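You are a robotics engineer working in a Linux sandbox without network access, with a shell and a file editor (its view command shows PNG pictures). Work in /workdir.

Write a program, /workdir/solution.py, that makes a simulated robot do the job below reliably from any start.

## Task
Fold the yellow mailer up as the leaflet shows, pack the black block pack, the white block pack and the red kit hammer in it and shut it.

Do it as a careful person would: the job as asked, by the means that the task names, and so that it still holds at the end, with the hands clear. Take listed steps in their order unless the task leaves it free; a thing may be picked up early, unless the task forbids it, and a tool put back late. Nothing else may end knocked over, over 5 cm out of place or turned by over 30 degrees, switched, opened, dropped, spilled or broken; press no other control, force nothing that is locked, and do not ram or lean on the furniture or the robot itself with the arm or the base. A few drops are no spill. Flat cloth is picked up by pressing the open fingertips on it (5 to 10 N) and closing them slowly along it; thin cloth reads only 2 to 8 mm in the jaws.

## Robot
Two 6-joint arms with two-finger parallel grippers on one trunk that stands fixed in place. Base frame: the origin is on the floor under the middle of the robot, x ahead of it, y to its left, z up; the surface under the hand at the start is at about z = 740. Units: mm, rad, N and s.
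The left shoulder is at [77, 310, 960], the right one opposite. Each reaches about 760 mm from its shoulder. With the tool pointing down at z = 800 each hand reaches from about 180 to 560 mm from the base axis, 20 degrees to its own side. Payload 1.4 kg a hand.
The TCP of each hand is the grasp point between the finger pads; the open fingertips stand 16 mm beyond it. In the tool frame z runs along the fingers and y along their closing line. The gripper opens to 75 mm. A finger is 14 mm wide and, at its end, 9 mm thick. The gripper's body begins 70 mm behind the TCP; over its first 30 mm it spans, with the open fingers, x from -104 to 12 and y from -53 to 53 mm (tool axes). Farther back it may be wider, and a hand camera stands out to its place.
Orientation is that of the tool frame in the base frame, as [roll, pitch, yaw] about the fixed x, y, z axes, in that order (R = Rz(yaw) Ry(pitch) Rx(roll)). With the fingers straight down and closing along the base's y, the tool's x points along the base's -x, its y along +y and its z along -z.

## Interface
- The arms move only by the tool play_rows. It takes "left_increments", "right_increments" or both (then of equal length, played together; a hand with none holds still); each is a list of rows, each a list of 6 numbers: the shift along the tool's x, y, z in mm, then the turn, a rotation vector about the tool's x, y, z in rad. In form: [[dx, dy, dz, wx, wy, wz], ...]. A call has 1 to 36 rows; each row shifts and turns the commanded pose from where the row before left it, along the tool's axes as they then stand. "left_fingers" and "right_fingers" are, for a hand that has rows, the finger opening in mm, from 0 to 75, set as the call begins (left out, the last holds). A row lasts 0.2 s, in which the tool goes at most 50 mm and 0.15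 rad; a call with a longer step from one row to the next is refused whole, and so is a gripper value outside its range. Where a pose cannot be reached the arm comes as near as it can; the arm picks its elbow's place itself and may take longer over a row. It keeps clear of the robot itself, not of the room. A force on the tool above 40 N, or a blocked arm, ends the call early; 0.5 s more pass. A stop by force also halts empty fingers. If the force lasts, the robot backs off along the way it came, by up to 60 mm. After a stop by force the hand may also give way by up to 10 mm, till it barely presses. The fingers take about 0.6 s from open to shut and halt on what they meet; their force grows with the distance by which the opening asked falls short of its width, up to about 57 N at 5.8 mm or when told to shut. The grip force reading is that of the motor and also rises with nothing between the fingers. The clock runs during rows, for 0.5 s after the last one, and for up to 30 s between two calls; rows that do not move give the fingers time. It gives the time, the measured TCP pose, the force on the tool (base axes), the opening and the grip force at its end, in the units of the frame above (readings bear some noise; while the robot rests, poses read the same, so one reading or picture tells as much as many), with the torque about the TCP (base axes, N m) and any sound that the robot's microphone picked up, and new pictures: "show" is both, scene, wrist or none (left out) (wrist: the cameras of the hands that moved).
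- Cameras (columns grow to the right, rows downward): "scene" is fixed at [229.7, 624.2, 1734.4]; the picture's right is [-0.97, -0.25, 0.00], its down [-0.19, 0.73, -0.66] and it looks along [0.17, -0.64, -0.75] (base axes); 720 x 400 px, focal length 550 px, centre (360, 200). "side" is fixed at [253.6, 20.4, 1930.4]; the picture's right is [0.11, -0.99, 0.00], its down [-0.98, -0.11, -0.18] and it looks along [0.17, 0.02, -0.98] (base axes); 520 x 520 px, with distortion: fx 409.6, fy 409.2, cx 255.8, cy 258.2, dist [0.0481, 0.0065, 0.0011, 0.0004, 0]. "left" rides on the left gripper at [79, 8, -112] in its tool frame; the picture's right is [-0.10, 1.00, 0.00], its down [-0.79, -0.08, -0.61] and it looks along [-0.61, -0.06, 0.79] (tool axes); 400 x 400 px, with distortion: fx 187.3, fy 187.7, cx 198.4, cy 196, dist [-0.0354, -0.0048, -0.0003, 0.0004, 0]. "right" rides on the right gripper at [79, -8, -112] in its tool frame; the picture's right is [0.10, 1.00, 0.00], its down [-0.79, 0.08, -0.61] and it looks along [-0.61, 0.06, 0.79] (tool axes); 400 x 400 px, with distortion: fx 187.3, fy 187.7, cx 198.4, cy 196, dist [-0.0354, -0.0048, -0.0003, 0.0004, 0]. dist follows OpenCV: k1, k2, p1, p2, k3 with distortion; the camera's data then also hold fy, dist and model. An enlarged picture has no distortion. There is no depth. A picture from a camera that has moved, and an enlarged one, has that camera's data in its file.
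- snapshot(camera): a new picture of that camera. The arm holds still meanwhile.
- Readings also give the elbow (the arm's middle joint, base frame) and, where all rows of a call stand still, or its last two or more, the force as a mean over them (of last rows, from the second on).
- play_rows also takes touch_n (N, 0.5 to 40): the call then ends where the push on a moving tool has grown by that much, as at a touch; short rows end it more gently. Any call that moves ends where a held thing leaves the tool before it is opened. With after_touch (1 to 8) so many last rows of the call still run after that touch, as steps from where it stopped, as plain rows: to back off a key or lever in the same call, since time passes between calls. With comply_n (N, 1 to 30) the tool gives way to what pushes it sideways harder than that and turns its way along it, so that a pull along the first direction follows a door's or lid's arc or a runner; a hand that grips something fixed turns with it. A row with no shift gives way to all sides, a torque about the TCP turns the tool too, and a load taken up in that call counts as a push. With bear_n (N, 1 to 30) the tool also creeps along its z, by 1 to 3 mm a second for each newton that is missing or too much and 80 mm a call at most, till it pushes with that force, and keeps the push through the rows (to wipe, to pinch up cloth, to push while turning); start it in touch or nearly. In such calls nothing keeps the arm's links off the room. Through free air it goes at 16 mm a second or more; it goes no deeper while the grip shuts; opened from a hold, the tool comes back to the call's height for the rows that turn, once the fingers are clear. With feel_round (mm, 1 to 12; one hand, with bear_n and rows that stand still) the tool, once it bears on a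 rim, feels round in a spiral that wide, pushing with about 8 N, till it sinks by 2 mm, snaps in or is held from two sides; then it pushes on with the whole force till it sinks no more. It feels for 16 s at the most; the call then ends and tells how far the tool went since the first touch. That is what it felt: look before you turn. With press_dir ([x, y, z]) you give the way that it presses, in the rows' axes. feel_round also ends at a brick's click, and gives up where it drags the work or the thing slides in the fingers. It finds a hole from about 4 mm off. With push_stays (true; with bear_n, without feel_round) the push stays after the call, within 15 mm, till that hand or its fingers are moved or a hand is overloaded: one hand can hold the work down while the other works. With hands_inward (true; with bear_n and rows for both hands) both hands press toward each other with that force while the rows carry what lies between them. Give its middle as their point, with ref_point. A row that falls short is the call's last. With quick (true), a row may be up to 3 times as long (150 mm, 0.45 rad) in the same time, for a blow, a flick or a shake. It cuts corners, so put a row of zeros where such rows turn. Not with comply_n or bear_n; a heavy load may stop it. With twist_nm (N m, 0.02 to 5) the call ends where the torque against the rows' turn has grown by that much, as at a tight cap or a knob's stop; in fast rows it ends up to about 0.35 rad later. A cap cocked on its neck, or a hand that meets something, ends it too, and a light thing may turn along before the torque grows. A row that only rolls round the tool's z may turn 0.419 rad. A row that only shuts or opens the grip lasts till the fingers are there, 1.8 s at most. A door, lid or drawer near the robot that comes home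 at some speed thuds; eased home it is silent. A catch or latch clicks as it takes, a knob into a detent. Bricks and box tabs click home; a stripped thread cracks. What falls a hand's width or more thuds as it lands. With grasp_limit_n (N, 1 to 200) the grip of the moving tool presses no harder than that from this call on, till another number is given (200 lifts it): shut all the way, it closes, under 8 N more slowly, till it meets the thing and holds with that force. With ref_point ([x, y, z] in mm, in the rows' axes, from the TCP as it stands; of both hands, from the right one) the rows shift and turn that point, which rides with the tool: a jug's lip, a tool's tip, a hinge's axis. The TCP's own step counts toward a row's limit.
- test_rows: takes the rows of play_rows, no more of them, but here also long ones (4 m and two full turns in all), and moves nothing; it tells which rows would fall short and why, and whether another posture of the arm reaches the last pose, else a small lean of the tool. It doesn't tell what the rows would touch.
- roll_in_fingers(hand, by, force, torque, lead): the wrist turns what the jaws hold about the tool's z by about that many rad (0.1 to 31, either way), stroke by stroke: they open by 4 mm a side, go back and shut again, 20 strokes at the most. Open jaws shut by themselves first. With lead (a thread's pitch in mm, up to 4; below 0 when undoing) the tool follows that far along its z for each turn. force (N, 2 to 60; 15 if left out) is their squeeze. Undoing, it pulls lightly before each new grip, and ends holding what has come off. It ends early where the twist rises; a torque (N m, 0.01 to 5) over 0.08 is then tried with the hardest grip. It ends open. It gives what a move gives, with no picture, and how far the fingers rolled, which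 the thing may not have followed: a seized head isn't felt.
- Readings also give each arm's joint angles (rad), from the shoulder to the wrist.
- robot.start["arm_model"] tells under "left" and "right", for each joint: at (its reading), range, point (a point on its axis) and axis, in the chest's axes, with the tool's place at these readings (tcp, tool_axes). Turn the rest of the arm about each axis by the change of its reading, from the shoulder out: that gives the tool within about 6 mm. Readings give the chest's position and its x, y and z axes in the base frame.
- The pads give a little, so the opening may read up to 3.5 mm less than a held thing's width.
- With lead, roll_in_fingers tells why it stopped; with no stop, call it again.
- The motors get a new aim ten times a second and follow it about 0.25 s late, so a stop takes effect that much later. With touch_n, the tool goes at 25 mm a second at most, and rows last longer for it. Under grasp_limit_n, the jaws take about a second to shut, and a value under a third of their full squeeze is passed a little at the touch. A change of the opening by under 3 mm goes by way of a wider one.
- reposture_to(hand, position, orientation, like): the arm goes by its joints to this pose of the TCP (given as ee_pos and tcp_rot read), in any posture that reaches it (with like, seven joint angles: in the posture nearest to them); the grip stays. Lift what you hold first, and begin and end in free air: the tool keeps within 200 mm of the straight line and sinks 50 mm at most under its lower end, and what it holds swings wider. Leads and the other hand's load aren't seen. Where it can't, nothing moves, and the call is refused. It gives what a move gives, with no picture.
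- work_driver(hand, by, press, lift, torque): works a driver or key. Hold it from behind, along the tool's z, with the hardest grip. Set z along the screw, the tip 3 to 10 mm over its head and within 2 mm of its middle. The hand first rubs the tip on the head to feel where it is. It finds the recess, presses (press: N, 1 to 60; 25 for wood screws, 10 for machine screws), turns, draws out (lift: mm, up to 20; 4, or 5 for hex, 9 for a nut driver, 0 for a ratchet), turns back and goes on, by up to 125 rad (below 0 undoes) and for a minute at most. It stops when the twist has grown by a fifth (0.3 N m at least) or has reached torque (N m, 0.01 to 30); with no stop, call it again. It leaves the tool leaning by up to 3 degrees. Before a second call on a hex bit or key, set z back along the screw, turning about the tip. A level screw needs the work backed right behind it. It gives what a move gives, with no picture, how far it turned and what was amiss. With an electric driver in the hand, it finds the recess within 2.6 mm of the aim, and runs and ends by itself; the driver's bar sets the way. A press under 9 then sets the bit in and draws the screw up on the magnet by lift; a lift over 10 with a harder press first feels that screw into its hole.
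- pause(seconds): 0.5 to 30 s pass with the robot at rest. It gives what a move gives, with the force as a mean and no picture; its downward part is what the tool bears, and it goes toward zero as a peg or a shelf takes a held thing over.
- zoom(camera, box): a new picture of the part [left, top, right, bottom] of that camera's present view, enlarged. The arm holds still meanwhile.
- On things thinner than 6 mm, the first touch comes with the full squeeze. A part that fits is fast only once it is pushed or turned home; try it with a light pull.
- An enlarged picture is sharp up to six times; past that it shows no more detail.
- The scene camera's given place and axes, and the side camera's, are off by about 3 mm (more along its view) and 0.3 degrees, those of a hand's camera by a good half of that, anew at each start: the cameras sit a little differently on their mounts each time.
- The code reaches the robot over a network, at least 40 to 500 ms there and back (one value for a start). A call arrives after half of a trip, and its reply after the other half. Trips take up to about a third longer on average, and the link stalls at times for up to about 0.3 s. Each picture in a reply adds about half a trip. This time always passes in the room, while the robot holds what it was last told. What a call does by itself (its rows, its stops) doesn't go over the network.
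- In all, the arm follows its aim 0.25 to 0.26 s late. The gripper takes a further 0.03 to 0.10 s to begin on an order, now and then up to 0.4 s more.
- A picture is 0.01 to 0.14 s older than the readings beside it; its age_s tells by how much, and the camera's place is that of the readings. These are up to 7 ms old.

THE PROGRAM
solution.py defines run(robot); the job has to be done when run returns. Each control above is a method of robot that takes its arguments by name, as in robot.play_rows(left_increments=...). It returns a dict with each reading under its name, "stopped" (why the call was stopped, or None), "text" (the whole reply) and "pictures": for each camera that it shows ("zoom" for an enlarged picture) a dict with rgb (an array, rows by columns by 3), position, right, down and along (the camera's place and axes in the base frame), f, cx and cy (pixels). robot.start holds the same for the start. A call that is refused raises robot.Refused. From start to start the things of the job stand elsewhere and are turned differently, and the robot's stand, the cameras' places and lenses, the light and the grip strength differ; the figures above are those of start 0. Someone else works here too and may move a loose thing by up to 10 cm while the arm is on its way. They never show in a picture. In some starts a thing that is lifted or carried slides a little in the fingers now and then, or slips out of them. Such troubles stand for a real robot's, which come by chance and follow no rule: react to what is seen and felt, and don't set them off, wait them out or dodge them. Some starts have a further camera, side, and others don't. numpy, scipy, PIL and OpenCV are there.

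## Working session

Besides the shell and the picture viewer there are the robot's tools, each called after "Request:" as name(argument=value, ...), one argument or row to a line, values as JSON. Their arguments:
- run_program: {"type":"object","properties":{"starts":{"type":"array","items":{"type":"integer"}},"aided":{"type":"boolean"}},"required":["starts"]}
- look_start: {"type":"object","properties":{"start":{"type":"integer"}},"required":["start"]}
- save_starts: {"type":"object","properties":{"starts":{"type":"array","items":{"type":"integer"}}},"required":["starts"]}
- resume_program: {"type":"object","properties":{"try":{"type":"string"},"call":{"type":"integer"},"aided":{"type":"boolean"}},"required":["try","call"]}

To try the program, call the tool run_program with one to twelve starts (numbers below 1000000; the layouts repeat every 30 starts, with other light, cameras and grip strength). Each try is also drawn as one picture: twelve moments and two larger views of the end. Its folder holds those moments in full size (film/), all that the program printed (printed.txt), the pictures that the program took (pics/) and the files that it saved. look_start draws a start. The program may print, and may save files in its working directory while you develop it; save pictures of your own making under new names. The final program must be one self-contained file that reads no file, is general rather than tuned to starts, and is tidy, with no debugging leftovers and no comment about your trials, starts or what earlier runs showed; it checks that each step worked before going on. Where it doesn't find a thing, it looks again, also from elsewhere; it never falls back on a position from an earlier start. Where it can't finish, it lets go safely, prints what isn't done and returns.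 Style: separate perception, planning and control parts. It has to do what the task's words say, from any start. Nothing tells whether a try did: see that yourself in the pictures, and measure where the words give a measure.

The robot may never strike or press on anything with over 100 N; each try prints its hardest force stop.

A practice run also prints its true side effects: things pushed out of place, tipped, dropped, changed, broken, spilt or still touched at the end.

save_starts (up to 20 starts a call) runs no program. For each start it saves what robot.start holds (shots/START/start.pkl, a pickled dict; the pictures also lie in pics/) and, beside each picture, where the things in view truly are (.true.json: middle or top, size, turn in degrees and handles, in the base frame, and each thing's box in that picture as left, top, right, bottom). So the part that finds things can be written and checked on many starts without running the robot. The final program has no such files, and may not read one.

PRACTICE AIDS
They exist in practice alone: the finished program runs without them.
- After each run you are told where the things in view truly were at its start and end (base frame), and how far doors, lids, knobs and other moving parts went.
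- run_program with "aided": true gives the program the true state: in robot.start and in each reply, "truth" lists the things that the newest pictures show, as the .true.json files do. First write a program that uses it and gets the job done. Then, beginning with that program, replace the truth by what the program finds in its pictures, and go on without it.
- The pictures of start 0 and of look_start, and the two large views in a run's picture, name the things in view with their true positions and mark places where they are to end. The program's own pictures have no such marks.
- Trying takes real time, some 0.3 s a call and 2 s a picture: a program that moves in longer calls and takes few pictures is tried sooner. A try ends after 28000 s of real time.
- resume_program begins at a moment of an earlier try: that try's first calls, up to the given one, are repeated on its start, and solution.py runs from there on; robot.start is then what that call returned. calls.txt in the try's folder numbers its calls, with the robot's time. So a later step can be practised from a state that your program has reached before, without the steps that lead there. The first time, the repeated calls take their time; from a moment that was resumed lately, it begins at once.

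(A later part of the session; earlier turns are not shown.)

```bash
cd /workdir/dev; wc -l p*.py; cat p5_moves.py
```

```text
   274 p0_geometry.py
    94 p1_card.py
   378 p2_sight.py
   150 p3_things.py
   286 p4_room.py
   585 p5_moves.py
   154 p6_arms.py
   193 p7_bench.py
   425 p8_job.py
    12 p9_run.py
    33 planx.py
  2584 total


# ---------------------------------------------------------------- planning: the moves that fold card

SETTING = 12
ON_CARD = (0.5, 6.5)
BACK_EAR = "left back ear"
LID_REACH, TUCK_REACH = 42, 40


def pressing(force, point):
    return wrench((0, 0, -force), point)


def jaws(panel, reach, along, lean, side, camera):
    """Fingertips at `reach` from a crease and `along` it, lying in a plane that stands `lean` degrees off `panel`.

    The fingers point at the crease, slanted by `side` toward its +y; `camera` is the sign of the camera's y."""
    return panel @ frame(rot_y(-lean), (reach, along, 0)) @ frame(rot_z(-side) @ pointing((-1, 0, 0), (0, camera, 0)))


def span(angles, name, along, side, camera, lean, hold=0, play=6, press=14):
    """Lift a flap off the table: one fingertip pins the card behind the crease, the other takes the flap's edge.

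    The outer finger lands `play` beyond the edge. While the fingers close or spread, a sideways push makes them inch inward."""
    crease = crease_frames(angles)[name]
    outward, length = crease[:3, 0], PANELS[name].length
    opening = min(75, length + 3)
    landing, start = (jaws(crease, reach, along, 88, side, camera) for reach in (length + play - opening / 2, length / 2 + 2))
    heel = apply(crease, (-6, along, 1.6))
    touch = ("table", *PANELS)

    def inching(push):
        return [Way(start, wrench(-push * outward - press * UP, start[:3, 3]))]

    def turned(degrees):
        return hinge(heel, crease[:3, 1], -degrees) @ start

    up = dict(angles, **{name: lean})
    swing = [Way(turned(a), pressing(press, heel), dict(angles, **{name: a})) for a in np.linspace(4, lean, 12)]
    free = shifted(turned(lean), 5 * (UP - outward))
    return [
        Step("over", [Way(shifted(landing, z * UP), angles=angles) for z in (60, 11)], opening, touch=touch),
        Step("press", [Way(landing), Way(landing, pressing(press, landing[:3, 3]))], opening, pace=3, touch=touch),
        Step("close", inching(2), 0, 70, grip=15, touch=touch, rows=9),
        Step("spread", inching(5), length, touch=touch, rows=4),
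        Step("span", swing, None, 70, touch=touch, hold=hold),
        Step("open", [Way(turned(lean), pressing(2, heel), up), Way(free)], 75, touch=touch),
        Step("away", [Way(shifted(turned(0.7 * lean), 60 * UP), angles=dict(angles, **{name: set_angle(lean)}))], 75,
             pace=20, touch=touch),
    ]


def seize(angles, name, to, depth, along, side, camera, grips=(200,), press=0, least=26):
    """Pinch a raised flap with jaws that stand at the angle `to`; as they shut, the flap rises to that angle."""
    crease = crease_frames(dict(angles, **{name: 0}))[name]
    length = PANELS[name].length
    rest = angles[name]
    touch = ("table", name, PANELS[name].parent)

    def width(angle):
        return depth * np.tan(np.radians(to - angle)) + CARD

    def pose(angle, offset):
        edge = crease @ frame(origin=(length * cos(angle), 0, length * sin(angle)))
        return jaws(edge @ frame(rot_y(-to), rot_y(-to) @ (0, 0, offset - CARD / 2)), -depth, along, 0, side, camera)

    opening = min(75, max(least, width(rest) + 14))
    start = pose(rest, width(rest) / 2)
    load = pressing(press, apply(crease, (0, along, 0))) / (to - rest)
    steps = [Step("over", [Way(backed(start, depth + d), angles=angles) for d in (20, 4)], opening, touch=touch),
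             Step("down", [Way(start)], opening, pace=5, touch=touch),
             Step("close", [Way(start)], 0, width(rest), grip=12, touch=touch, rows=5)]
    marks = np.linspace(rest, to, len(grips) + 1)
    for grip, low, high in zip(grips, marks, marks[1:]):
        ways = [Way(pose(a, width(a) / 2), (a - rest) * load, dict(angles, **{name: a})) for a in np.linspace(low, high, 6)]
        steps.append(Step("squeeze", ways, 0, width(high), grip=grip, touch=touch))
    steps[-1].holds = (0.5, 12)
    return steps


def swing(name, course, reach, along, side, camera, loads, touch=()):
    """Carry a pinched panel through a course of crease angles."""
    ways = [Way(jaws(crease_frames(angles)[name], reach, along, 0, side, camera), load, angles)
            for angles, load in zip(course, loads)]
    return Step("swing", ways, None, 3, touch=(name, *touch), holds=(0.5, 12))


def let_go(way, opening, distance=55, touch=()):
    return [Step("let go", [Way(way.pose, angles=way.angles)], opening, touch=touch, rows=2),
            Step("away", [Way(backed(way.pose, distance))], opening, pace=15, touch=touch)]


def course(angles, names, marks, stride=6):
    """Crease angles from mark to mark, in small strides."""
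    marks = np.array(marks, float).reshape(len(marks), -1)
    rows = [marks[0]]
    for a, b in zip(marks, marks[1:]):
        rows += list(np.linspace(a, b, int(np.ceil(abs(b - a).max() / stride)) + 1)[1:])
    return [dict(angles, **dict(zip(names, row))) for row in rows]


def holding(angles, kept, names):
    """The moments that hold these creases at their angles."""
    frames = crease_frames(angles)
    return wrench(moment=sum(-frames[n][:3, 1] * crease_moment(n, angles[n], kept.get(n, 0)) for n in names))


def swing_back_wall(marks, angles, side, kept=0, stride=6):
    """Carry the back wall by its pinched left ear past marks of the wall's and the ear's angles."""
    def load(state):
        press = np.interp(crease_moment("back", state["back"], kept), (0, 270, 400, 440), (1, 2, 6, 9))
        return holding(state, {"back": kept}, ("back",)) + wrench((-0.2 * press, 0, -press), (66.5, 106, 0))

    states = course(angles, ("back", BACK_EAR), marks, stride)
    return swing(BACK_EAR, states, 45, -52, side, 1, [load(state) for state in states])


def seize_back_wall(angles, side):
    """The steps that pinch the back wall's left ear, and the wall's and the ear's angles then."""
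    to = max(angles[BACK_EAR] + 3, np.interp(angles["back"], (0, 30), (52, 35)))
    return seize(angles, BACK_EAR, to, PANELS[BACK_EAR].length - 45, -52, side, 1), (angles["back"], to)


def lift_back_wall(angles, side):
    """Bend the back wall up part of the way, which makes the blank shorter, but so far that the lid cannot tip it over."""
    steps, start = seize_back_wall(angles, side)
    if angles["back"] > 31:
        return steps
    return steps + [swing_back_wall([start, (35, 35), (90, 24)], angles, side),
                    swing_back_wall([(90, 24), (44, 38)], angles, side, kept=43)]


def raise_back_wall(angles, side):
    """Swing the back wall far over by its left ear, so that it springs back to nearly upright."""
    steps, start = seize_back_wall(angles, side)
    marks = [(30, 35), (60, 15), (90, 0), (115, -15), (135, -32), (148, -45)]
    further = swing_back_wall([(148, -45), (154, -45)], angles, side, stride=2)
    for way in further.ways:
        way.load = pressing(3, (66.5, 106, 0))
    return steps + [swing_back_wall([start] + [mark for mark in marks if mark[0] > start[0] + 12], angles, side), further,
                    Step("ease", further.ways[::-1], None, 3, pace=6, touch=further.touch),
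                    swing_back_wall([(142, -40), (120, -22), (92, -8)], angles, side, kept=86, stride=10)]


def lean_on_wall(angles, rotation, along=-45, force=18, reach=56):
    """Press on the back wall while the other hand holds it folded over, and let go of it again."""
    def way(back, push):
        state = dict(angles, back=back, lid=min(0, 1.8 * (150 - back)))
        panel = crease_frames(state)["back"]
        load = wrench(push * np.array([-sin(11), 0, -cos(11)]), apply(panel, (reach, along, 0)))
        return Way(fingertip_on(panel, reach, along, rotation), load, state)

    start, touch = way(138, 0).pose, ("back", "lid")
    lean = [way(back, push) for back, push in zip(np.linspace(142, 158, 5), np.linspace(8, force, 5))]
    return [Step("over", [Way(backed(start, d), angles=dict(angles, back=140)) for d in (60, 12)], 0, touch=touch),
            Step("touch", [way(140, 5), lean[0]], 0, pace=4, touch=touch),
            Step("lean", lean[1:], 0, pace=4, touch=touch, hold=SETTING),
            Step("off", [way(150, 8), way(142, 2), Way(start), Way(backed(start, 70))], 0, pace=6, touch=touch)]


def raise_front_wall(angles, along, side, camera, to=88, depth=24):
    """Swing the front wall far over, so that it springs back to nearly upright."""
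    over = course(angles, ("front",), [to, 152])
    back = course(angles, ("front",), [152, 88], 10)[1:]
    reach = PANELS["front"].length - depth

    def load(state, kept):
        press = np.interp(crease_moment("front", state["front"], kept), (0, 270, 440), (1, 4, 9))
        return holding(state, {"front": kept}, ("front",)) + pressing(press, (-66.5, -along, 0))

    grips = (20, 32, 200) if to - angles["front"] > 50 else (200,)
    there, home = (swing("front", part, reach, along, side, camera, [load(state, kept) for state in part])
                   for part, kept in ((over, 0), (back, 86)))
    there.hold = SETTING
    return seize(angles, "front", to, depth, along, side, camera, grips) + [there, home]


def stand_up(angles, name, along, side, camera, press, to):
    """Pinch a flap that stands a little off the table and fold it past upright; it ends held at its ease."""
    depth = np.clip(PANELS[name].length * sin(angles[name]) - 7, 17, 21)
    there, back = course(angles, (name,), [to, 102]), course(angles, (name,), [102, 60], 14)[1:]
    down = pressing(press, apply(crease_frames(angles)[name], (0, along, 0)))
    loads = [holding(state, {name: kept}, (name,)) + down for part, kept in ((there, 0), (back, 50)) for state in part]
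    return seize(angles, name, to, depth, along, side, camera, (24, 200), press=press) + [
        swing(name, there + back, PANELS[name].length - depth, along, side, camera, loads)]


def span_ear(angles, side=-15, play=6):
    return span(dict(angles, **{BACK_EAR: 0}), BACK_EAR, -35, side, 1, 62, 0, play)


def stand_ear(angles, side=-15):
    return stand_up(angles, BACK_EAR, -28, side, 1, 0.5, 68)


def span_front(angles, along=30, side=9, play=6):
    return span(dict(angles, front=0), "front", along, side, -1, 46, SETTING, play)


def stand_front(angles, along=30, side=15):
    return stand_up(angles, "front", along, side, 1, 3, 66)


def pinch(angles, name, reach, along, side, camera, opening=36):
    """Take hold of a panel that stands free."""
    pose = jaws(crease_frames(angles)[name], reach, along, 0, side, camera)
    return [Step("over", [Way(backed(pose, 70), angles=angles), Way(backed(pose, 35))], opening),
            Step("down", [Way(pose)], opening, pace=7, touch=(name,)),
            Step("close", [Way(pose)], 0, 3, grip=200, touch=(name,), rows=6, holds=ON_CARD)]


def hold_front_wall(angles, hand, to, side=32):
    """Pinch the front wall near one end and set it upright, so that the hand can hold and carry the box."""
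    states, s = course(angles, ("front",), [angles["front"], to + 0.01]), SIGN[hand]
    grip = (47, -58 * s, side * s, -s)
    return pinch(angles, "front", *grip) + [swing("front", states, *grip, [NO_LOAD] * len(states))]


def drag(shift, rotation, force=9):
    """Slide the flat blank over the table under the shut fingertips."""
    start, touch = frame(rotation, (0, 0, 3)), ("table", *PANELS)
    end = shifted(start, shift + min(0.3 * np.linalg.norm(shift), 18) * unit(shift))

    def way(pose, press, pull=0):
        return Way(pose, wrench(pull * unit(shift) - press * UP, pose[:3, 3]))

    return [Step("over", [Way(shifted(start, z * UP)) for z in (60, 10)], 0, touch=touch),
            Step("press", [Way(start), way(start, force)], 0, pace=3, touch=touch),
            Step("drag", [way(pose, force, 0.4 * force) for pose in (start, end)], 0, pace=8, touch=touch),
            Step("off", [way(end, force / 2), Way(end), Way(shifted(end, 50 * UP))], 0, touch=touch)]


def fingertip_on(panel, reach, along, rotation, middle=0, half=8):
    """The pose in which a fingertip, turned so, touches a panel's underside at this point.

    The tip lies within `half` of `middle` on the closing line: by default it is that of the shut fingers."""
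    normal = panel[:3, 2]
    support = abs(normal @ rotation) @ (7, half, 0)
    return frame(rotation, apply(panel, (reach, along, -CARD / 2)) - support * normal - middle * rotation[:, 1])


def leaning(toward, tilt, roll):
    """A hand that leans by `tilt` toward a heading; with no roll its camera is on the upper side."""
    return rot_z(toward) @ rot_y(tilt) @ DOWN @ rot_z(roll)


def push_way(state, name, reach, along, rotation, moments=None, middle=0, half=8):
    """A fingertip on a panel's underside that puts these moments on creases, as far as its friction lets it."""
    frames = crease_frames(state)
    panel = frames[name]
    pose = fingertip_on(panel, reach, along, rotation, middle, half)
    if not moments:
        return Way(pose, angles=state)
    point = apply(panel, (reach, along, 0))
    normal, slide = moments[name] / reach * panel[:3, 2], np.zeros(3)
    for other, moment in moments.items():
        if other != name:
            lever = np.cross(point - frames[other][:3, 3], frames[other][:3, 1])
            flat = lever - lever @ panel[:3, 2] * panel[:3, 2]
            slide += flat * (moment - lever @ normal) / (flat @ flat + 100)
    slide *= min(1, 0.65 * np.linalg.norm(normal) / (np.linalg.norm(slide) + 1e-9))
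    return Way(pose, wrench(normal + slide, point), state)


def between(first, last, share):
    return leaning(*(first + np.subtract(last, first) * np.clip(share, 0, 1)))


def push_round(angles, name, first, last, most, reach=48, along=24):
    """Push an ear round with the shut fingers, and ease off as it springs back."""
    kept, rest = set_angle(most, held=True), angles[name]
    along = np.copysign(along, PANELS[name].corners[:, 1].mean())

    def way(angle, kept=None):
        moments = None if kept is None else {name: crease_moment(name, angle, kept)}
        if moments:
            moments[PANELS[name].parent] = 25
        return push_way(dict(angles, **{name: angle}), name, reach, along, between(first, last, angle / most), moments)

    start, end = shifted(way(rest).pose, -23 * crease_frames(angles)[name][:3, 2]), way(kept - 17).pose
    there = Step("push", [way(a, rest) for a in np.linspace(rest, most, 18)], 0, touch=(name,), hold=SETTING)
    beside = shifted(start, 26 * crease_frames(angles)[name][:3, 0])
    return [Step("over", [Way(backed(beside, 60), angles=angles), Way(backed(beside, 30)), Way(beside), Way(start)], 0), there,
            Step("back", [way(a, kept) for a in np.linspace(most, kept, 6)], 0, touch=(name,)),
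            Step("away", [Way(end), Way(backed(end, 70))], 0, pace=15, touch=(name,))]


def crease_tuck(angles, along, side, camera, most=122, lid=-32, depth=38):
< truncated lines 303-356 >
...0):
    """Push a side flap up and over the ears from below, then straddle it and squeeze its tabs into their slots."""
    s = SIDES[side]
    names = [f"{side} {part}" for part in ("outer", "top", "inner")]
    touch = (*names, f"{side} front ear", f"{side} back ear")

    def way(outer, top, inner, lean, opening, pushing=1.0):
        state = dict(angles, **dict(zip(names, (outer, top, inner))))
        frames = crease_frames(state)
        panel = frames[names[2]]
        rotation = rot_x(-s * lean) @ rot_y(-np.interp(outer, (15, 70), (0, tilt))) @ DOWN
        reach = np.interp(outer + top + inner, (30, 70, 200, 270), (55, 52, 52, 45))
        point = apply(panel, (reach, -s * along, 0))
        arms = [np.cross(point - frames[n][:3, 3], (s, 0, 0))[1:] for n in names[::2]]
        moments = -np.interp(outer, (0, 80, 90), (50, 170, 290)), -np.interp(top, (0, 14), (0, 140))
        force = np.r_[0, np.linalg.lstsq(np.array(arms), moments, rcond=0.2)[0]]
        pose = fingertip_on(panel, reach, -s * along, rotation, -s * (opening / 2 + 4), 4)
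        return Way(pose, wrench(pushing * force, point), state)

    def stretch(name, first, last, count, **options):
        return Step(name, [way(*row) for row in np.linspace(first, last, count + 1)[1:]], last[4], touch=touch, slack=20, **options)

    marks = [(20, 5, 4, low, 0, 1), (54, 7, 7, 23, 0, 1), (71, 7, 7, 23, 75, 1), (90, 12, 12, 23, 75, 1),
             (90, 45, 14, 23, 75, 1), (90, 78, 14, 23, 75, 1), (90, 86, 44, 10, 75, 1),
             (90, 88, 60, 4, 50, 0.6), (90, 90, 74, 0, 27, 0.3), (90, 90, 90, 0, 8, 0)]
    under = way(*marks[0]).pose
    under = shifted(under, (0, 0, height - under[2, 3]))
    squeeze = stretch("squeeze", marks[-2], marks[-1], 3, grip=200, rows=9)
    squeeze.fingers = 0
    return [Step("over", [Way(shifted(under, (0, s * 48, z)), angles=angles) for z in (76 - height, 0)], 0),
            Step("under", [Way(under)], 0, touch=touch),
            *(stretch("roll", a, b, 1 + (a[4] == b[4]) * int(sum(b[:3]) - sum(a[:3])) // 7) for a, b in zip(marks, marks[1:-1])),
            squeeze, *seat_tabs(squeeze.ways[-1].pose, touch)]


def roll_again(angles, side, tilt, along):
    """Raise the wall of a flap that is curled already with the outer finger, and bring the rest down with the inner one."""
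    s = SIDES[side]
    names = [f"{side} {part}" for part in ("outer", "top", "inner")]
    rest, curl = angles[names[0]], np.array([angles[name] for name in names[1:]])

    def way(outer, share, reach, lean, opening, push, press):
        state = dict(angles, **dict(zip(names, (outer, *(curl + share * ((90, 75) - curl))))))
        wall = crease_frames(state)[names[0]]
        rotation = rot_x(-s * (lean + 90 - outer)) @ rot_y(-tilt) @ DOWN
        pose = fingertip_on(wall, reach, -s * along, rotation, s * (opening / 2 + 4), 4)
        return Way(pose, wrench(push * wall[:3, 2] - press * UP, pose[:3, 3]), state)

    marks = [(rest - 9, 0, 58, 26, 62, 0, 0), (rest, 0, 58, 26, 62, 1, 0), (90, 0, 56, 26, 62, 4, 0),
             (90, 0.45, 34, 15, 58, 4, 3), (90, 0.8, 24, 4, 46, 3, 3), (90, 1, 26, 0, 27, 1.5, 1)]
    latch = latch_wall(angles, side, tilt, along)[2:]
    start = way(*marks[0]).pose
    return [Step("over", [Way(backed(start, d), angles=angles) for d in (60, 25, 0)], 62, touch=latch[0].touch),
            *(Step("roll", [way(*row) for row in np.linspace(a, b, 6)[1:]], b[4], pace=7, touch=latch[0].touch, slack=20)
              for a, b in zip(marks, marks[1:])), *latch]


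def seat_tabs(pose, touch):
    """Hold a double wall lightly and let the fingers slide down it, so that they take its tabs into their slots."""
    high, low, load = shifted(pose, 5 * UP), shifted(pose, -8 * UP), wrench((3, 0, -21), pose[:3, 3])
    return [Step("again", [Way(pose), Way(high)], 13, touch=touch, rows=3),
            Step("grip", [Way(high)], 0, 8, grip=12, touch=touch, rows=6, holds=(6, 14)),
            Step("seat", [Way(high, load / 2), Way(low, load)], None, 8, pace=4, touch=touch),
            Step("ease", [Way(low)], None, 8, touch=touch),
            Step("let go", [Way(pose)], 36, touch=touch, rows=2),
            Step("away", [Way(backed(pose, d)) for d in (40, 80)], 36, pace=15, touch=touch)]


def latch_wall(angles, side, tilt, along):
    """Straddle a rolled wall whose tabs have not gone home, squeeze it and seat them."""
    pose = frame(rot_y(-tilt) @ DOWN, (along, SIDES[side] * 105, 27))
    touch = [f"{side} {part}" for part in ("outer", "top", "inner", "front ear", "back ear")]
    return [Step("over", [Way(backed(pose, d), angles=angles) for d in (85, 60)], 50, touch=touch),
            Step("down", [Way(pose)], 50, pace=7, touch=touch, slack=20),
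            Step("squeeze", [Way(pose)], 0, 8, grip=200, touch=touch, rows=7), *seat_tabs(pose, touch)]


def press_on(angles, point, rotation, opening, force, touch=("table", *PANELS)):
    """Set the fingertips down on a point and press."""
    pose = frame(rotation, np.add(point, (0, 0, abs(rotation[2]) @ (7, opening / 2 + 8, 0))))
    return [Step("over", [Way(shifted(pose, z * UP), angles=angles) for z in (60, 12)], opening, touch=touch),
            Step("press", [Way(pose), Way(pose, pressing(force, point))], opening, pace=3, touch=touch)]


def closing_forces(state, rest):
    """The forces on the tuck and on the lid that bend both from their rest to these angles and leave the box where it is."""
    frames = crease_frames(state)
    push = (crease_moment("tuck", state["tuck"], rest["tuck"]) + 40) / TUCK_REACH
    spring = min(125 + 2.6 * state["lid"], 110 + 5.4 * (state["lid"] - rest["lid"]))
    missing = spring - push * (TUCK_REACH + PANELS["lid"].length * cos(state["tuck"]))
    on_tuck, on_lid = push * frames["tuck"][:3, 2], max(3, missing / LID_REACH) * frames["lid"][:3, 2]
    drag = np.clip((on_tuck + on_lid)[0], 0, 0.3 * np.linalg.norm(on_lid))
    return on_tuck, on_lid + drag * frames["lid"][:3, 0]


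def tuck_course(angles, most=116):
    """The lid's and the tuck's angles while the lid is lowered, while the tuck is folded under, and while it goes in."""
    names, lid, tuck = ("lid", "tuck"), angles["lid"], angles["tuck"]
    low = max(42, lid + 3)
    ready, under = (low, min(tuck + 17, 100)), (max(50, low), most)
    return (course(angles, names, [(lid, tuck), (0.8 * lid + 0.2 * low, tuck + 13), ready], 5),
            course(angles, names, [ready, under], 4), course(angles, names, [under, (68, most)], 3)[1:])


def push_tuck(angles, first, last, along):
    """Bring the lid down by its tuck, fold the tuck under with the shut fingers and lead it in behind the front wall."""
    def way(state, force=(0, 0, 0)):
        rotation = between(first, last, (state["tuck"] + state["lid"] - 50) / 120)
        pose = fingertip_on(crease_frames(state)["tuck"], TUCK_REACH, along, rotation)
        return Way(pose, wrench(force, pose[:3, 3]), state)

    def lowering(state):
        force = np.interp(state["lid"] - angles["lid"], (0, 10, 20, 32), (0, 1.6, 2.3, 3.2))
        return -force * rot_y(min(0, 114 - state["lid"] - state["tuck"])) @ UP

    lower, fold, enter = tuck_course(angles)
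    start, end = shifted(way(angles).pose, -14 * crease_frames(angles)["tuck"][:3, 2]), way(dict(enter[-1], tuck=100)).pose
    return [Step("over", [Way(shifted(start, 35 * UP), angles=angles), Way(start)], 0),
            Step("lower", [way(state, lowering(state)) for state in lower], 0, touch=("tuck",)),
            Step("fold", [way(state, closing_forces(state, angles)[0]) for state in fold], 0, touch=("tuck",)),
            Step("enter", [way(state, closing_forces(state, angles)[0]) for state in enter], 0, touch=("tuck", "front")),
            Step("away", [Way(backed(shifted(end, (-x, 0, 4)), d), angles=dict(enter[-1], tuck=103))
                          for x, d in ((0, 0), (10, 15), (10, 60))], 0, touch=("tuck",))]


def steady_lid(angles, rotation, along):
    """Hold the box by its lid, and lower the lid, while the other hand works on the tuck."""
    def way(state, force=None):
        pose = fingertip_on(crease_frames(state)["lid"], LID_REACH, along, rotation)
        return Way(pose, wrench(closing_forces(state, angles)[1] if force is None else force, pose[:3, 3]), state)

    _, fold, enter = tuck_course(angles)
    start = way(fold[0], (0, 0, 0))
    normal = crease_frames(fold[0])["lid"][:3, 2]
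    return [Step("over", [Way(shifted(start.pose, -d * normal), angles=fold[0]) for d in (50, 10)], 0, touch=("lid",)),
            Step("press", [start, way(fold[0], (-0.7, 0, -2.5))], 0, pace=3, touch=("lid",)),
            Step("fold", [way(state) for state in fold], 0, touch=("lid",)),
            Step("enter", [way(state) for state in enter], 0, touch=("lid",)),
            Step("stay", [way(enter[-1], (-1.5, 0, -9))] * 3, 0, touch=("lid",)),
            Step("sink", [way(dict(angles, lid=84, tuck=95), (-1, 0, -10.5))], 0, pace=4, touch=("lid",))]


def press_lid(angles, rotation, along, reach=112, force=8):
    """Press the lid shut and keep it down until its crease has set."""
    def way(lid, push):
        state = dict(angles, lid=lid, tuck=np.interp(lid, (62, 90), (106, 90)))
        panel = crease_frames(state)["lid"]
        return Way(fingertip_on(panel, reach, along, rotation), pressing(push, apply(panel, (reach, along, 0))), state)

    start, end = way(angles["lid"] - 8, 0).pose, way(90, 0).pose
    down = Step("shut", [way(lid, 4) for lid in np.linspace(angles["lid"], 90, 8)] + [way(90, force)], 0, pace=6, touch=("lid", "tuck"))
    down.hold = SETTING
    return [Step("over", [Way(shifted(start, 40 * UP), angles=angles), Way(start)], 0), down,
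            Step("away", [Way(end), Way(shifted(end, 70 * UP))], 0, pace=6, touch=("lid", "tuck"))]


def right_back_wall(angles, side, rotation, along=60):
    """Nudge the back wall upright by a wing of the lid, so that its ears no longer prop up the side wall's rim."""
    name = f"{side} wing"
    reach = np.interp(angles[name], (-20, -5), (50, 34))

    def way(back, bend):
        state = dict(angles, back=back, lid=angles.get("lid", 0) + bend, **{name: angles.get(name, 0) + bend})
        return push_way(state, name, reach, -SIDES[side] * along, rotation, {name: 3 * max(bend, 0)})

    sagged = min(angles["back"], 82)
    wing = crease_frames(dict(angles, back=sagged))[name]
    start = shifted(way(sagged, 0).pose, -19 * wing[:3, 2])
    beside = shifted(start, 40 * wing[:3, 0])
    return [Step("over", [Way(backed(beside, 30), angles=dict(angles, back=sagged)), Way(beside), Way(start)], 0),
            Step("nudge", [way(sagged, 0), way(88, 4), way(88, 14), way(88, 0)], 0, pace=6, touch=(name,)),
            Step("away", [Way(way(78, -4).pose), Way(beside), Way(backed(beside, 30))], 0, pace=15, touch=(name,))]


def press_rim(angles, side, tilt, along, force=20):
    """Press a double wall down by its rim, so that its tabs click home."""
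    point = (along, SIDES[side] * 101, 75)
    touch = [f"{side} {part}" for part in ("outer", "top", "inner", "front ear", "back ear")]
    steps = press_on(angles, point, rot_y(-tilt) @ DOWN, 0, force, touch)
    steps[0].ways[0].pose = backed(steps[0].ways[1].pose, 25)
    on = steps[1].ways[0].pose
    return steps + [Step("off", [Way(on), Way(backed(on, 35))], 0, pace=6, touch=touch)]


# ---------------------------------------------------------------- planning: the moves that pack

def grip_on(item, pitch, flip, lean=0):
    """The fingertips' pose in an item's frame when they hold it low down, leaning by `pitch` along it."""
    rotation = rot_x(lean) @ rot_z(180 * flip) @ rot_y(-pitch) @ DOWN
    lowest = abs(rotation[2]) @ (7, item.width / 2 + 8, 0)
    return frame(rotation, (item.grip_at + 6 * rotation[0, 2], 0, lowest + 1))


def item_balls(item, pose):
    """Spheres along an item's outline."""
    return moved_balls(pose, np.c_[item.outline + (0, 0, 11), np.full(len(item.outline), 2)])


def pick_up(item, pose, pitch, flip, lean):
    """Lift an item; the fingertips are set down lightly on what it lies on."""
    grip, opening = pose @ grip_on(item, pitch, flip, lean), min(75, item.width + 24)
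    touch, holds = ("table", "floor", "clutter"), (item.width - 6, item.width + 5)
    low = Way(grip, pressing(2, grip[:3, 3]))
    return [Step("over", [Way(shifted(grip, 60 * UP))], opening, touch=touch),
            Step("down", [Way(shifted(grip, 25 * UP)), Way(grip), low], opening, pace=6, touch=touch, slack=13),
            Step("close", [low], 0, item.width, grip=35, touch=touch, rows=7, holds=holds),
            Step("lift", [Way(shifted(grip, z * UP)) for z in (0, 15, 60)], None, item.width, touch=touch, holds=holds)]


def put_down(item, grip):
    """Lower an item into the box until the fingertips are at `grip`, and let it go."""
    opening, touch, holds = max(26, item.width + 8), ("table", "floor"), (item.width - 6, item.width + 5)
    high = shifted(grip, (102 - grip[2, 3]) * UP)
    return [Step("over", [Way(high)], None, item.width, touch=touch, holds=holds),
            Step("down", [Way(blend(grip, high, share)) for share in (0.7, 0.4, 0.15)] + [Way(grip, pressing(1, grip[:3, 3]))],
                 None, item.width, pace=7, touch=touch, slack=25),
            Step("open", [Way(grip)], opening, touch=touch, rows=3),
            Step("away", [Way(blend(grip, high, share)) for share in (0.3, 1)], opening, touch=touch)]


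def pull(side, distance, opening, toward, tilt, roll):
    """Hook the fingers behind an item and pull it; `side` is a frame at the foot of its side, and its x points the way."""
    start = side @ frame(leaning(toward, tilt, roll), (-15 - 14 * np.tan(np.radians(tilt)) * max(cos(toward), 0), 0, 4 + 7 * sin(tilt)))
    end, touch = shifted(start, (distance + 8) * side[:3, 0]), ("table", "clutter")
    clear = shifted(end, -10 * side[:3, 0])
    return [Step("over", [Way(shifted(start, 50 * UP))], opening, touch=touch),
            Step("down", [Way(start)], opening, pace=6, touch=touch),
            Step("pull", [Way(blend(start, end, share)) for share in (0.3, 0.6, 1)], opening, pace=6, touch=touch),
            Step("away", [Way(clear), Way(shifted(clear, 50 * UP))], opening, touch=touch)]


def pull_across(item, pose, goal, tilt, roll):
    """Pull an item that lies too far off across its length, toward a point."""
    way_round = np.sign(pose[:3, 1] @ (goal - pose[:3, 3]))
    return pull(pose @ frame(rot_z(90 * way_round), (item.grip_at, -way_round * item.width / 2, 0)), 40, 40, 0, tilt, roll)


def pull_along(item, pose, goal, tilt, roll):
    """Pull an item out from beside its neighbour along its length, toward a point."""
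    way_round = np.sign(pose[:3, 0] @ (goal - pose[:3, 3]))
    side = pose @ frame(rot_z(90 - 90 * way_round), (-way_round * item.outline[:, 0].max(), 0, 0))
    x, y, _ = apply(inverse(side), goal)
    return pull(side, 60, 0, np.degrees(np.arctan2(y, x)), tilt, roll)
```

```bash
cd /workdir/dev; cat p8_job.py
```

```text
# ---------------------------------------------------------------- the job

class Unfinished(Exception):
    """A part of the job that could not be done."""


class Job(Bench):
    """The leaflet's steps, then the packing, then the lid. Each step is measured, and tried again if it falls short."""

    def __init__(self, robot):
        super().__init__(robot)
        self.post, self.play_at = None, dict.fromkeys(CREASES, 6)

    def stages(self):
        return {
            "finding the mailer": self.survey,
            "bringing the blank into reach": self.fetch_blank,
            "folding up the front wall": self.fold_front_wall,
            "folding up the back wall": self.fold_back_wall,
            **{f"folding the {side} ears in": partial(self.fold_ears, side) for side in ("right", "left")},
            **{f"rolling the {side} wall into its slots": partial(self.fold_flap, side) for side in ("left", "right")},
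            **{"packing the " + name: partial(self.pack, name) for name in ITEMS},
            "folding the lid's wings and tuck": self.fold_lid,
            "shutting the lid": self.shut,
        }

    def carry_out(self, stage):
        """Carry out a stage. Each looks at the state first, so after trouble it can simply begin anew."""
        for tries_left in (2, 1, 0):
            try:
                return stage()
            except Trouble as trouble:
                if not tries_left:
                    raise
                print("Trouble:", trouble)
                self.withdraw()

    def achieve(self, done, action, hand, tries=8):
        """Act until the goal is met; `hand` looks at the outcome each time."""
        for _ in range(tries):
            if done():
                return
            try:
                action()
                self.look(hand)
            except Trouble as trouble:
                self.recover(trouble, hand)
        if not done():
            raise Unfinished(f"{tries} tries fell short")

    def recover(self, trouble, hand):
        print("Trouble:", trouble)
        self.withdraw()
        try:
            self.look(hand, 3)
        except Trouble:
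            self.park(hand)
            self.look(OTHER[hand], 3)

    def fold(self, name, least, action, hand):
        self.achieve(lambda: self.angles[name] >= least, action, hand)

    def rooms_at(self, place, work, carrier=None):
        """The room left to the card on its way to a place, and to the hands in their work there."""
        grip = self.stance(carrier).pose if carrier else None
        margins = [margin for hand, angles, steps in work
                   for margin in self.room(hand).changed(place=place, arm=NO_BALLS, angles=angles).margins(steps)]
        return [room for room, *_ in margins] + [self.room(carrier or "right").sliding(place, grip, self.carrying_tilt)]

    def best_place(self, seeds, work, carrier=None, strides=(16, 16, 4)):
        """A place near one of the seeds where the card stands free and there is room for the hands' work."""
        def score(*values):
            astray = np.linalg.norm((np.array(seeds) - values) * (1, 0.5, 5), axis=1).min()
            return min(soft_least(self.rooms_at(table_place(*values), work, carrier)), 4) - 0.04 * astray

        return table_place(*search(score, seeds, strides, 4, rounds=3)[0])

    def survey(self):
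        """Find the blank, learn the arms' errors from pictures of it, and map what else is on the table."""
        views = list(self.first_views)
        for hand, stations in (("right", (15, -30)), ("left", (15, 45))):
            for swing in stations:
                self.arms.glide(hand, [station(hand, swing, 320, 1030, 18)])
                views.append(self.arms.snapshot(hand))
            self.arms.glide(hand, [PARK[hand]])
        self.sight.find_blank(views, 240, 60)
        over_board = views[-2:]
        self.clutter = Clutter(views, self.place)
        for hand in ("right", "left"):
            for pose in varied_views(self.room(hand), self.mounts[hand], 13):
                with suppress(Trouble):
                    views.append(self.picture_from(hand, pose))
                    self.sight.learn(views[-1])
            self.park(hand)
        self.sight.anchor()
        for view in views:
            self.sight.aim_camera(view)
        self.clutter = Clutter(views, self.place)
        for name, item in ITEMS.items():
            self.lying[name] = max((item.find(view, BOARD, (470, 200), 230) for view in over_board), key=lambda found: found[1])[0]

    def lift_flap(self, name, make, seeds, strides):
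        """Span a flap. The opening tells how the fingers stand: too far out, and they inch inward; on the card, and the next try is wider."""
        over, press, close, spread, *lift = self.plan(self.room("right"), partial(make, self.angles, play=self.play_at[name]), seeds, strides)
        self.perform("right", [over, press, close])
        for _ in range(3):
            if self.arms.width("right") < 25:
                self.play_at[name] += 3
                raise Trouble(f"the fingers have missed the edge of the {name}")
            if self.arms.width("right") < PANELS[name].length - 7:
                self.perform("right", [spread, close], approach=False)
        self.perform("right", lift, approach=False)

    def wall_work(self):
        """The main steps of folding both walls, for judging a place."""
        flat = dict(self.angles, **{BACK_EAR: 45, "back": min(self.angles["back"], 38)})
        lifted, stood, raised = (dict(flat, front=angle) for angle in (22, 48, 84))
        work = [("right", flat, span_front(flat)[1:5]), ("right", lifted, stand_front(lifted)),
                ("left", stood, raise_front_wall(stood, -50, 35, -1)[1:-1]), ("left", raised, raise_back_wall(raised, 22)[1:-2])]
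        return work[np.searchsorted((16, 36, 72), self.angles["front"]):]

    def fetch_blank(self):
        """Bring the blank to where the left hand can swing both walls: by a fingertip first, then by an ear."""
        def ear_work():
            raised = dict(self.angles, **{BACK_EAR: 26})
            return [("right", self.angles, span_ear(self.angles)), ("right", raised, stand_ear(raised))]

        def lift_ear():
            if min(self.rooms_at(self.place, ear_work())[:-1]) < 4:
                yaw = heading(self.place)
                target = self.best_place([(*self.place[:2, 3], yaw), (335, -255, yaw)], ear_work(), strides=(16, 16, 0))
                shift = apply(inverse(self.place), target[:3, 3])
                self.attempt("right", lambda tilt: drag(shift, self.place[:3, :3].T @ rot_y(-tilt) @ DOWN), [(0,)], (5,))
                self.sight.place = target
                self.look("right")
            self.lift_flap(BACK_EAR, span_ear, [(-15,)], (6,))

        def carry_by_ear():
            self.attempt("right", partial(stand_ear, self.angles), [(-15,)], (8,))
            target = self.best_place(WALL_PLACES, self.wall_work(), "right")
            if min(self.rooms_at(target, self.wall_work(), "right")) < 0:
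                ready = dict(self.angles, **{BACK_EAR: 48})
                target = self.best_place([(340, -250, 16), (325, -230, 10)], [("left", ready, lift_back_wall(ready, 20))], "right")
            self.carry("right", target)
            self.release("right")
            self.expect({BACK_EAR: 49})
            self.park("right")

        self.fold(BACK_EAR, 16, lift_ear, "right")
        self.fold(BACK_EAR, 36, carry_by_ear, "left")
        self.bring_into_reach()

    def bring_into_reach(self):
        """If the blank does not lie right for what is left of folding its walls, carry it there by the back wall."""
        def carry_by_wall():
            self.park("right")
            self.attempt("left", partial(lift_back_wall, self.angles), [(20,)], (6,), 6)
            self.carry("left", self.best_place(WALL_PLACES, self.wall_work(), "left"))
            self.release("left")
            self.expect({"back": 36, BACK_EAR: 39})

        self.achieve(lambda: min(self.rooms_at(self.place, self.wall_work())[:-1]) > -4, carry_by_wall, "left")

    def fold_front_wall(self):
        def lift():
            self.bring_into_reach()
            self.park("left")
            self.lift_flap("front", span_front, [(40, 6)], (5, 2))
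            self.expect({"front": 23})

        def stand():
            self.bring_into_reach()
            self.park("left")
            self.attempt("right", partial(stand_front, self.angles), [(45, 15)], (5, 6))
            self.release("right")
            self.expect({"front": 49})
            self.park("right")

        def swing_over():
            self.bring_into_reach()
            self.attempt("left", lambda along, side: raise_front_wall(self.angles, along, side, -1), [(-50, 35)], (6, 5), 6)
            self.release("left")
            self.expect({"front": 86, "left front ear": -13, "right front ear": -13})

        self.fold("front", 16, lift, "right")
        self.fold("front", 36, stand, "left")
        self.fold("front", 72, swing_over, "left")

    def fold_back_wall(self):
        def swing_over():
            angles = self.angles
            steps = self.plan(self.room("left").changed(arm=NO_BALLS), partial(raise_back_wall, angles), [(22,)], (2,), -2)
            *there, further, ease, home = steps
            right = self.room("right").changed(arm=swept("left", self.place, there))
            pin = self.plan(right, lambda u, v, *lean: staying(press_on(angles, (u, v, CARD), leaning(*lean), 50, 9), there),
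                            [(0, -215, -138, 20, 0)], (10, 10, 16, 8, 20))
            self.perform("right", pin[:-1])
            self.perform("left", there)
            self.lift_off("right")
            folded = self.angles
            over, touch, lean, off = self.plan(self.room("right"), lambda *lean: lean_on_wall(folded, leaning(*lean)),
                                               [(-110, 20, roll) for roll in (0, 90, -90, 180)], (16, 8, 20), 6)
            self.perform("right", [over, touch])
            self.play(right=lean, left=further)
            self.play(right=off, left=ease)
            self.expect({"lid": 0})
            self.park("right")
            self.perform("left", [home], approach=False)
            self.release("left")
            self.expect({"back": 89, "lid": 0, "right back ear": -22})
            self.worked.update(("left wing", "right wing"))

        self.fold("back", 77, swing_over, "left")

    def take_to(self, holder, seed, work, *grip):
        """Have a hand hold the box at a place near the seed that suits the other hand's work; it may take two moves."""
        if self.holder != holder or self.post != seed:
            self.hold(holder, *grip)
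            for _ in range(2):
                self.move_box(self.best_place([seed], work(), holder))
                if np.linalg.norm(self.place[:2, 3] - seed[:2]) < 45:
                    break
            self.post = seed
            self.look(OTHER[holder])

    def hold_for(self, side):
        """Have the other hand hold the box while this side is worked on, at a place that suits the next flap to roll."""
        flap = "right" if self.sight.locked else "left"

        def work():
            ready = dict(self.angles, **{f"{flap} {end} ear": 85 for end in ("front", "back")})
            held = hold_front_wall(ready, OTHER[flap], 88)[-1].ways[-1].pose
            return [(flap, ready, roll_wall(ready, flap, 36)),
                    (OTHER[flap], ready, [Step("tip", [Way(held), Way(tipping(flap) @ held)], None, 3, touch=("front",))])]

        self.take_to(OTHER[side], FLAP_PLACES[flap], work, 88 if flap == "left" else 91)

    def fold_ears(self, side):
        s = SIGN[side]

        def push(name):
            def steps(a, b, c, d, e, f):
                return push_round(self.angles, name, (s * a, b, s * c), (s * d, e, s * f), most)

            self.hold_for(side)
            most = 146 if "back" in name or self.angles[name] > 50 else 138
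            self.attempt(side, steps, *EAR_PUSHES[PANELS[name].parent], 6)
            self.expect({name: 84, "back": self.angles["back"] - 6 * ("back" in name)})

        for name in (f"{side} front ear", f"{side} back ear"):
            self.fold(name, 76, partial(push, name), side)

    def fold_flap(self, side):
        """Roll one side's flap over its ears, and press the tabs home."""
        s = SIGN[side]
        flap = [f"{side} {part}" for part in ("outer", "top", "inner")]
        self.arms.heard = ""

        def nudge():
            self.hold_for(side)
            self.attempt(side, lambda a, b, c: right_back_wall(self.angles, side, leaning(s * a, b, s * c)),
                         [(90, 43, 70), (98, 80, 80)], (16, 8, 20), 3)
            self.expect({"back": 90})

        def roll():
            self.hold_for(side)
            self.fold_ears(side)
            self.fold("back", 85, nudge, side)
            if self.angles[flap[0]] > 32 and self.angles[flap[1]] + self.angles[flap[2]] > 35:
                self.attempt(side, lambda tilt: roll_again(self.angles, side, tilt, -8), [(24,)], (4,), 3)
            else:
                room = self.room(side)
                height = next((z for z in (24, 30) if room.score(roll_wall(self.angles, side, z)[:1]) > 4), 36)
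                steps = self.plan(room, partial(roll_wall, self.angles, side, height), [(24,)], (4,), 3)
                self.go(side, self.place @ steps[0].ways[0].pose, 0)
                with self.tilted(tipping(side)):
                    self.perform(side, steps[:2], approach=False)
                self.perform(side, steps[2:], approach=False)
            listen()

        def latch():
            self.hold_for(side)
            if self.angles["back"] < 87:
                nudge()
            for move in (latch_wall, press_rim):
                if not listen():
                    self.attempt(side, lambda tilt: move(self.angles, side, tilt, -10), [(26,)], (4,), 3)
            listen()

        def listen():
            if self.arms.heard.count("click") >= 2:
                locked = {f"{side} front ear": 90, f"{side} back ear": 90, **dict(zip(flap, (90, 84, 96)))}
                self.expect(locked)
                self.sight.locked = self.sight.locked | set(locked)
            return flap[0] in self.sight.locked

        def rolled():
            return self.angles[flap[0]] > 75 and sum(self.angles[name] for name in flap) > 240

        self.achieve(listen, lambda: latch() if rolled() else roll(), side)

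    def pack(self, name):
        """Pick an item up with the left hand and lay it in the box."""
        item = ITEMS[name]

        def slot(flip, item=item):
            return item.slot @ frame(rot_z(180 * flip))

        def laying(pitch, flip, item=item):
            return put_down(item, slot(flip, item) @ grip_on(item, pitch, flip))

        def make_way():
            if self.holder:
                work = [("left", self.angles, laying(30, 0, other)) for other in ITEMS.values()]
                clear = min(-90, *(pose[1, 3] - 220 for pose in self.lying.values()))
                self.move_box(self.best_place([(380, clear, -18)], work, self.holder, (12, 4, 4)))
                self.park(self.holder)
                self.park("right")
                self.look("left")

        def fetch():
            pose = self.spot(name)
            local = inverse(self.place) @ pose
            others = [item_balls(ITEMS[other], self.lying[other]) for other in ITEMS if other != name]
            room = self.room("left").changed(things=np.vstack(others))
            (pitch, flip, lean), margin = search(lambda *grip: room.score(pick_up(item, local, *grip) + laying(*grip[:2])),
                                                 [(pitch, flip, 0) for pitch in (18, 31) for flip in (0, 1)], (3, 0, 2), 5)
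            steps = pick_up(item, local, pitch, flip, lean)
            too_far = min(room.reach(self.place @ step.ways[0].pose) for step in steps) < 4
            if too_far or min(gap for gap, what, _ in room.margins(steps) if what == "a thing") < 1:
                move = partial(pull_across if too_far else pull_along, item, local, apply(inverse(self.place), (60, 300, TABLE)))
                self.perform("left", self.plan(room, move, [(34, 180), (34, 0)], (4, 15), 5))
                return None
            self.perform("left", self.plan(room, lambda: steps + laying(pitch, flip), [()], ())[:1])
            again, fit = item.find(self.arms.snapshot("left"), BOARD, pose[:2, 3], 40)
            if fit < 0.6 * item.sure or abs((inverse(pose) @ again)[1, 3]) > 7 or abs(sin(heading(again) - heading(pose))) > 0.2:
                return None
            self.perform("left", steps[1:], approach=False)
            return pitch, flip

        def lay(pitch, flip):
            grip = grip_on(item, pitch, flip)
            over = self.place @ laying(pitch, flip)[0].ways[0].pose
            self.go("left", over, cargo=item_balls(item, inverse(grip)))
            self.perform("left", laying(pitch, flip), approach=False)

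        def transfer():
            make_way()
            grip = fetch()
            if grip:
                lay(*grip)
                self.lying[name] = self.place @ slot(grip[1])

        def packed():
            if np.linalg.norm((self.lying[name] - self.place)[:2, 3]) > 100:
                return False
            level = TABLE + item.slot[2, 3]
            pose, fit = item.find(self.view_over((*self.place[:2, 3], level)), level, self.place[:2, 3], 80)
            return fit > 0.7 * item.sure and (abs(apply(inverse(self.place) @ pose, item.outline)[:, :2]) < (68, 102)).all()

        self.achieve(packed, transfer, "left")

    def fold_lid(self):
        def wing_steps(angles, side, lean=70, pitch=0):
            return fold_wing(angles, side, lean, pitch, 65)

        def hold(side):
            self.take_to(OTHER[side], (400, -90, 0), lambda: [(side, self.angles, wing_steps(self.angles, side, 64))], 91, SLANTS[OTHER[side]])

        def wing(side):
            hold(side)
            self.attempt(side, partial(wing_steps, self.angles, side), [(70, 0), (59, 2)], (8, 10), 3)

        def tuck():
            hold("left")
            self.attempt("left", lambda side: crease_tuck(self.angles, 70, side, 1), [(-32,)], (6,), 4)

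        self.fold("right wing", 88, partial(wing, "right"), "right")
        self.fold("tuck", 60, tuck, "left")
        self.fold("left wing", 88, partial(wing, "left"), "left")

    def shut(self):
        def lead_in():
            if self.holder or self.angles["lid"] < 15 and gap(self.place, LID_PLACE) > (12, 0):
                self.hold(self.holder or "right", 91, SLANTS["right"])
                self.move_box(LID_PLACE)
                self.park(self.holder)
                self.look("left")
            angles = dict(self.angles, back=90.5, lid=self.angles["lid"] + self.angles["back"] - 90.5)
            left = self.plan(self.room("left").changed(arm=NO_BALLS), lambda *lean: push_tuck(angles, lean[:3], lean[3:], 0),
                             [(104, 43, -110, 160, 30, -80)], (16, 8, 20) * 2, 5)
            right = self.plan(self.room("right").changed(arm=swept("left", self.place, left[2:])),
                              lambda *lean: steady_lid(angles, leaning(*lean), 0), [(-82, 47, -80), (-74, 37, 0)], (16, 8, 20), 6)
            self.perform("left", left[:1])
            self.steer("left", lambda state: -UP, (-0.5, 3), left=left[1])
            if (self.arms.aim("left") - self.arms.tip("left"))[2, 3] > 9:
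                raise Trouble("the fingers have slid off the tuck")
            self.perform("right", right[:2])
            extra = 0
            for index in (2, 3):
                extra = self.steer("right", lambda state: crease_frames(state)["lid"][:3, 2], (-2, 4), extra, left=left[index], right=right[index])
            self.play(left=left[4], right=right[4])
            self.play(right=right[5])
            self.lift_off("right")
            self.park("right")

        def press():
            self.attempt("left", lambda *lean: press_lid(self.angles, leaning(*lean), 0), [(130, 25, 90), (130, 25, -90)], (16, 8, 20), 6)

        def tuck_is_in():
            return self.angles["lid"] > 58 and self.angles["lid"] + self.angles["tuck"] > 158

        self.achieve(lambda: self.angles["lid"] >= 86, lambda: press() if tuck_is_in() else lead_in(), "left", tries=10)


FLAP_PLACES = {"left": (400, -255, -10), "right": (400, -150, -10)}
LID_PLACE = table_place(395, -95, 0)
SLANTS = {"left": 32, "right": 43}
WALL_PLACES = [(410, -260, 28), (410, -290, 28), (405, -235, 28)]
EAR_PUSHES = {
    "front": ([(110, 20, 15, 74, 30, 0), (116, 46, 240, 74, 45, 180), (100, 30, 180, 90, 45, 180), (100, 5, 0, 74, 30, 0)], (16, 8, 20) * 2),
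    "back": ([(108, 58, 110, 118, 68, 90), (106, 36, 92, 118, 66, 88), (88, 24, 68, 118, 70, 90)], (16, 8, 20, 12, 8, 4)),
}
```

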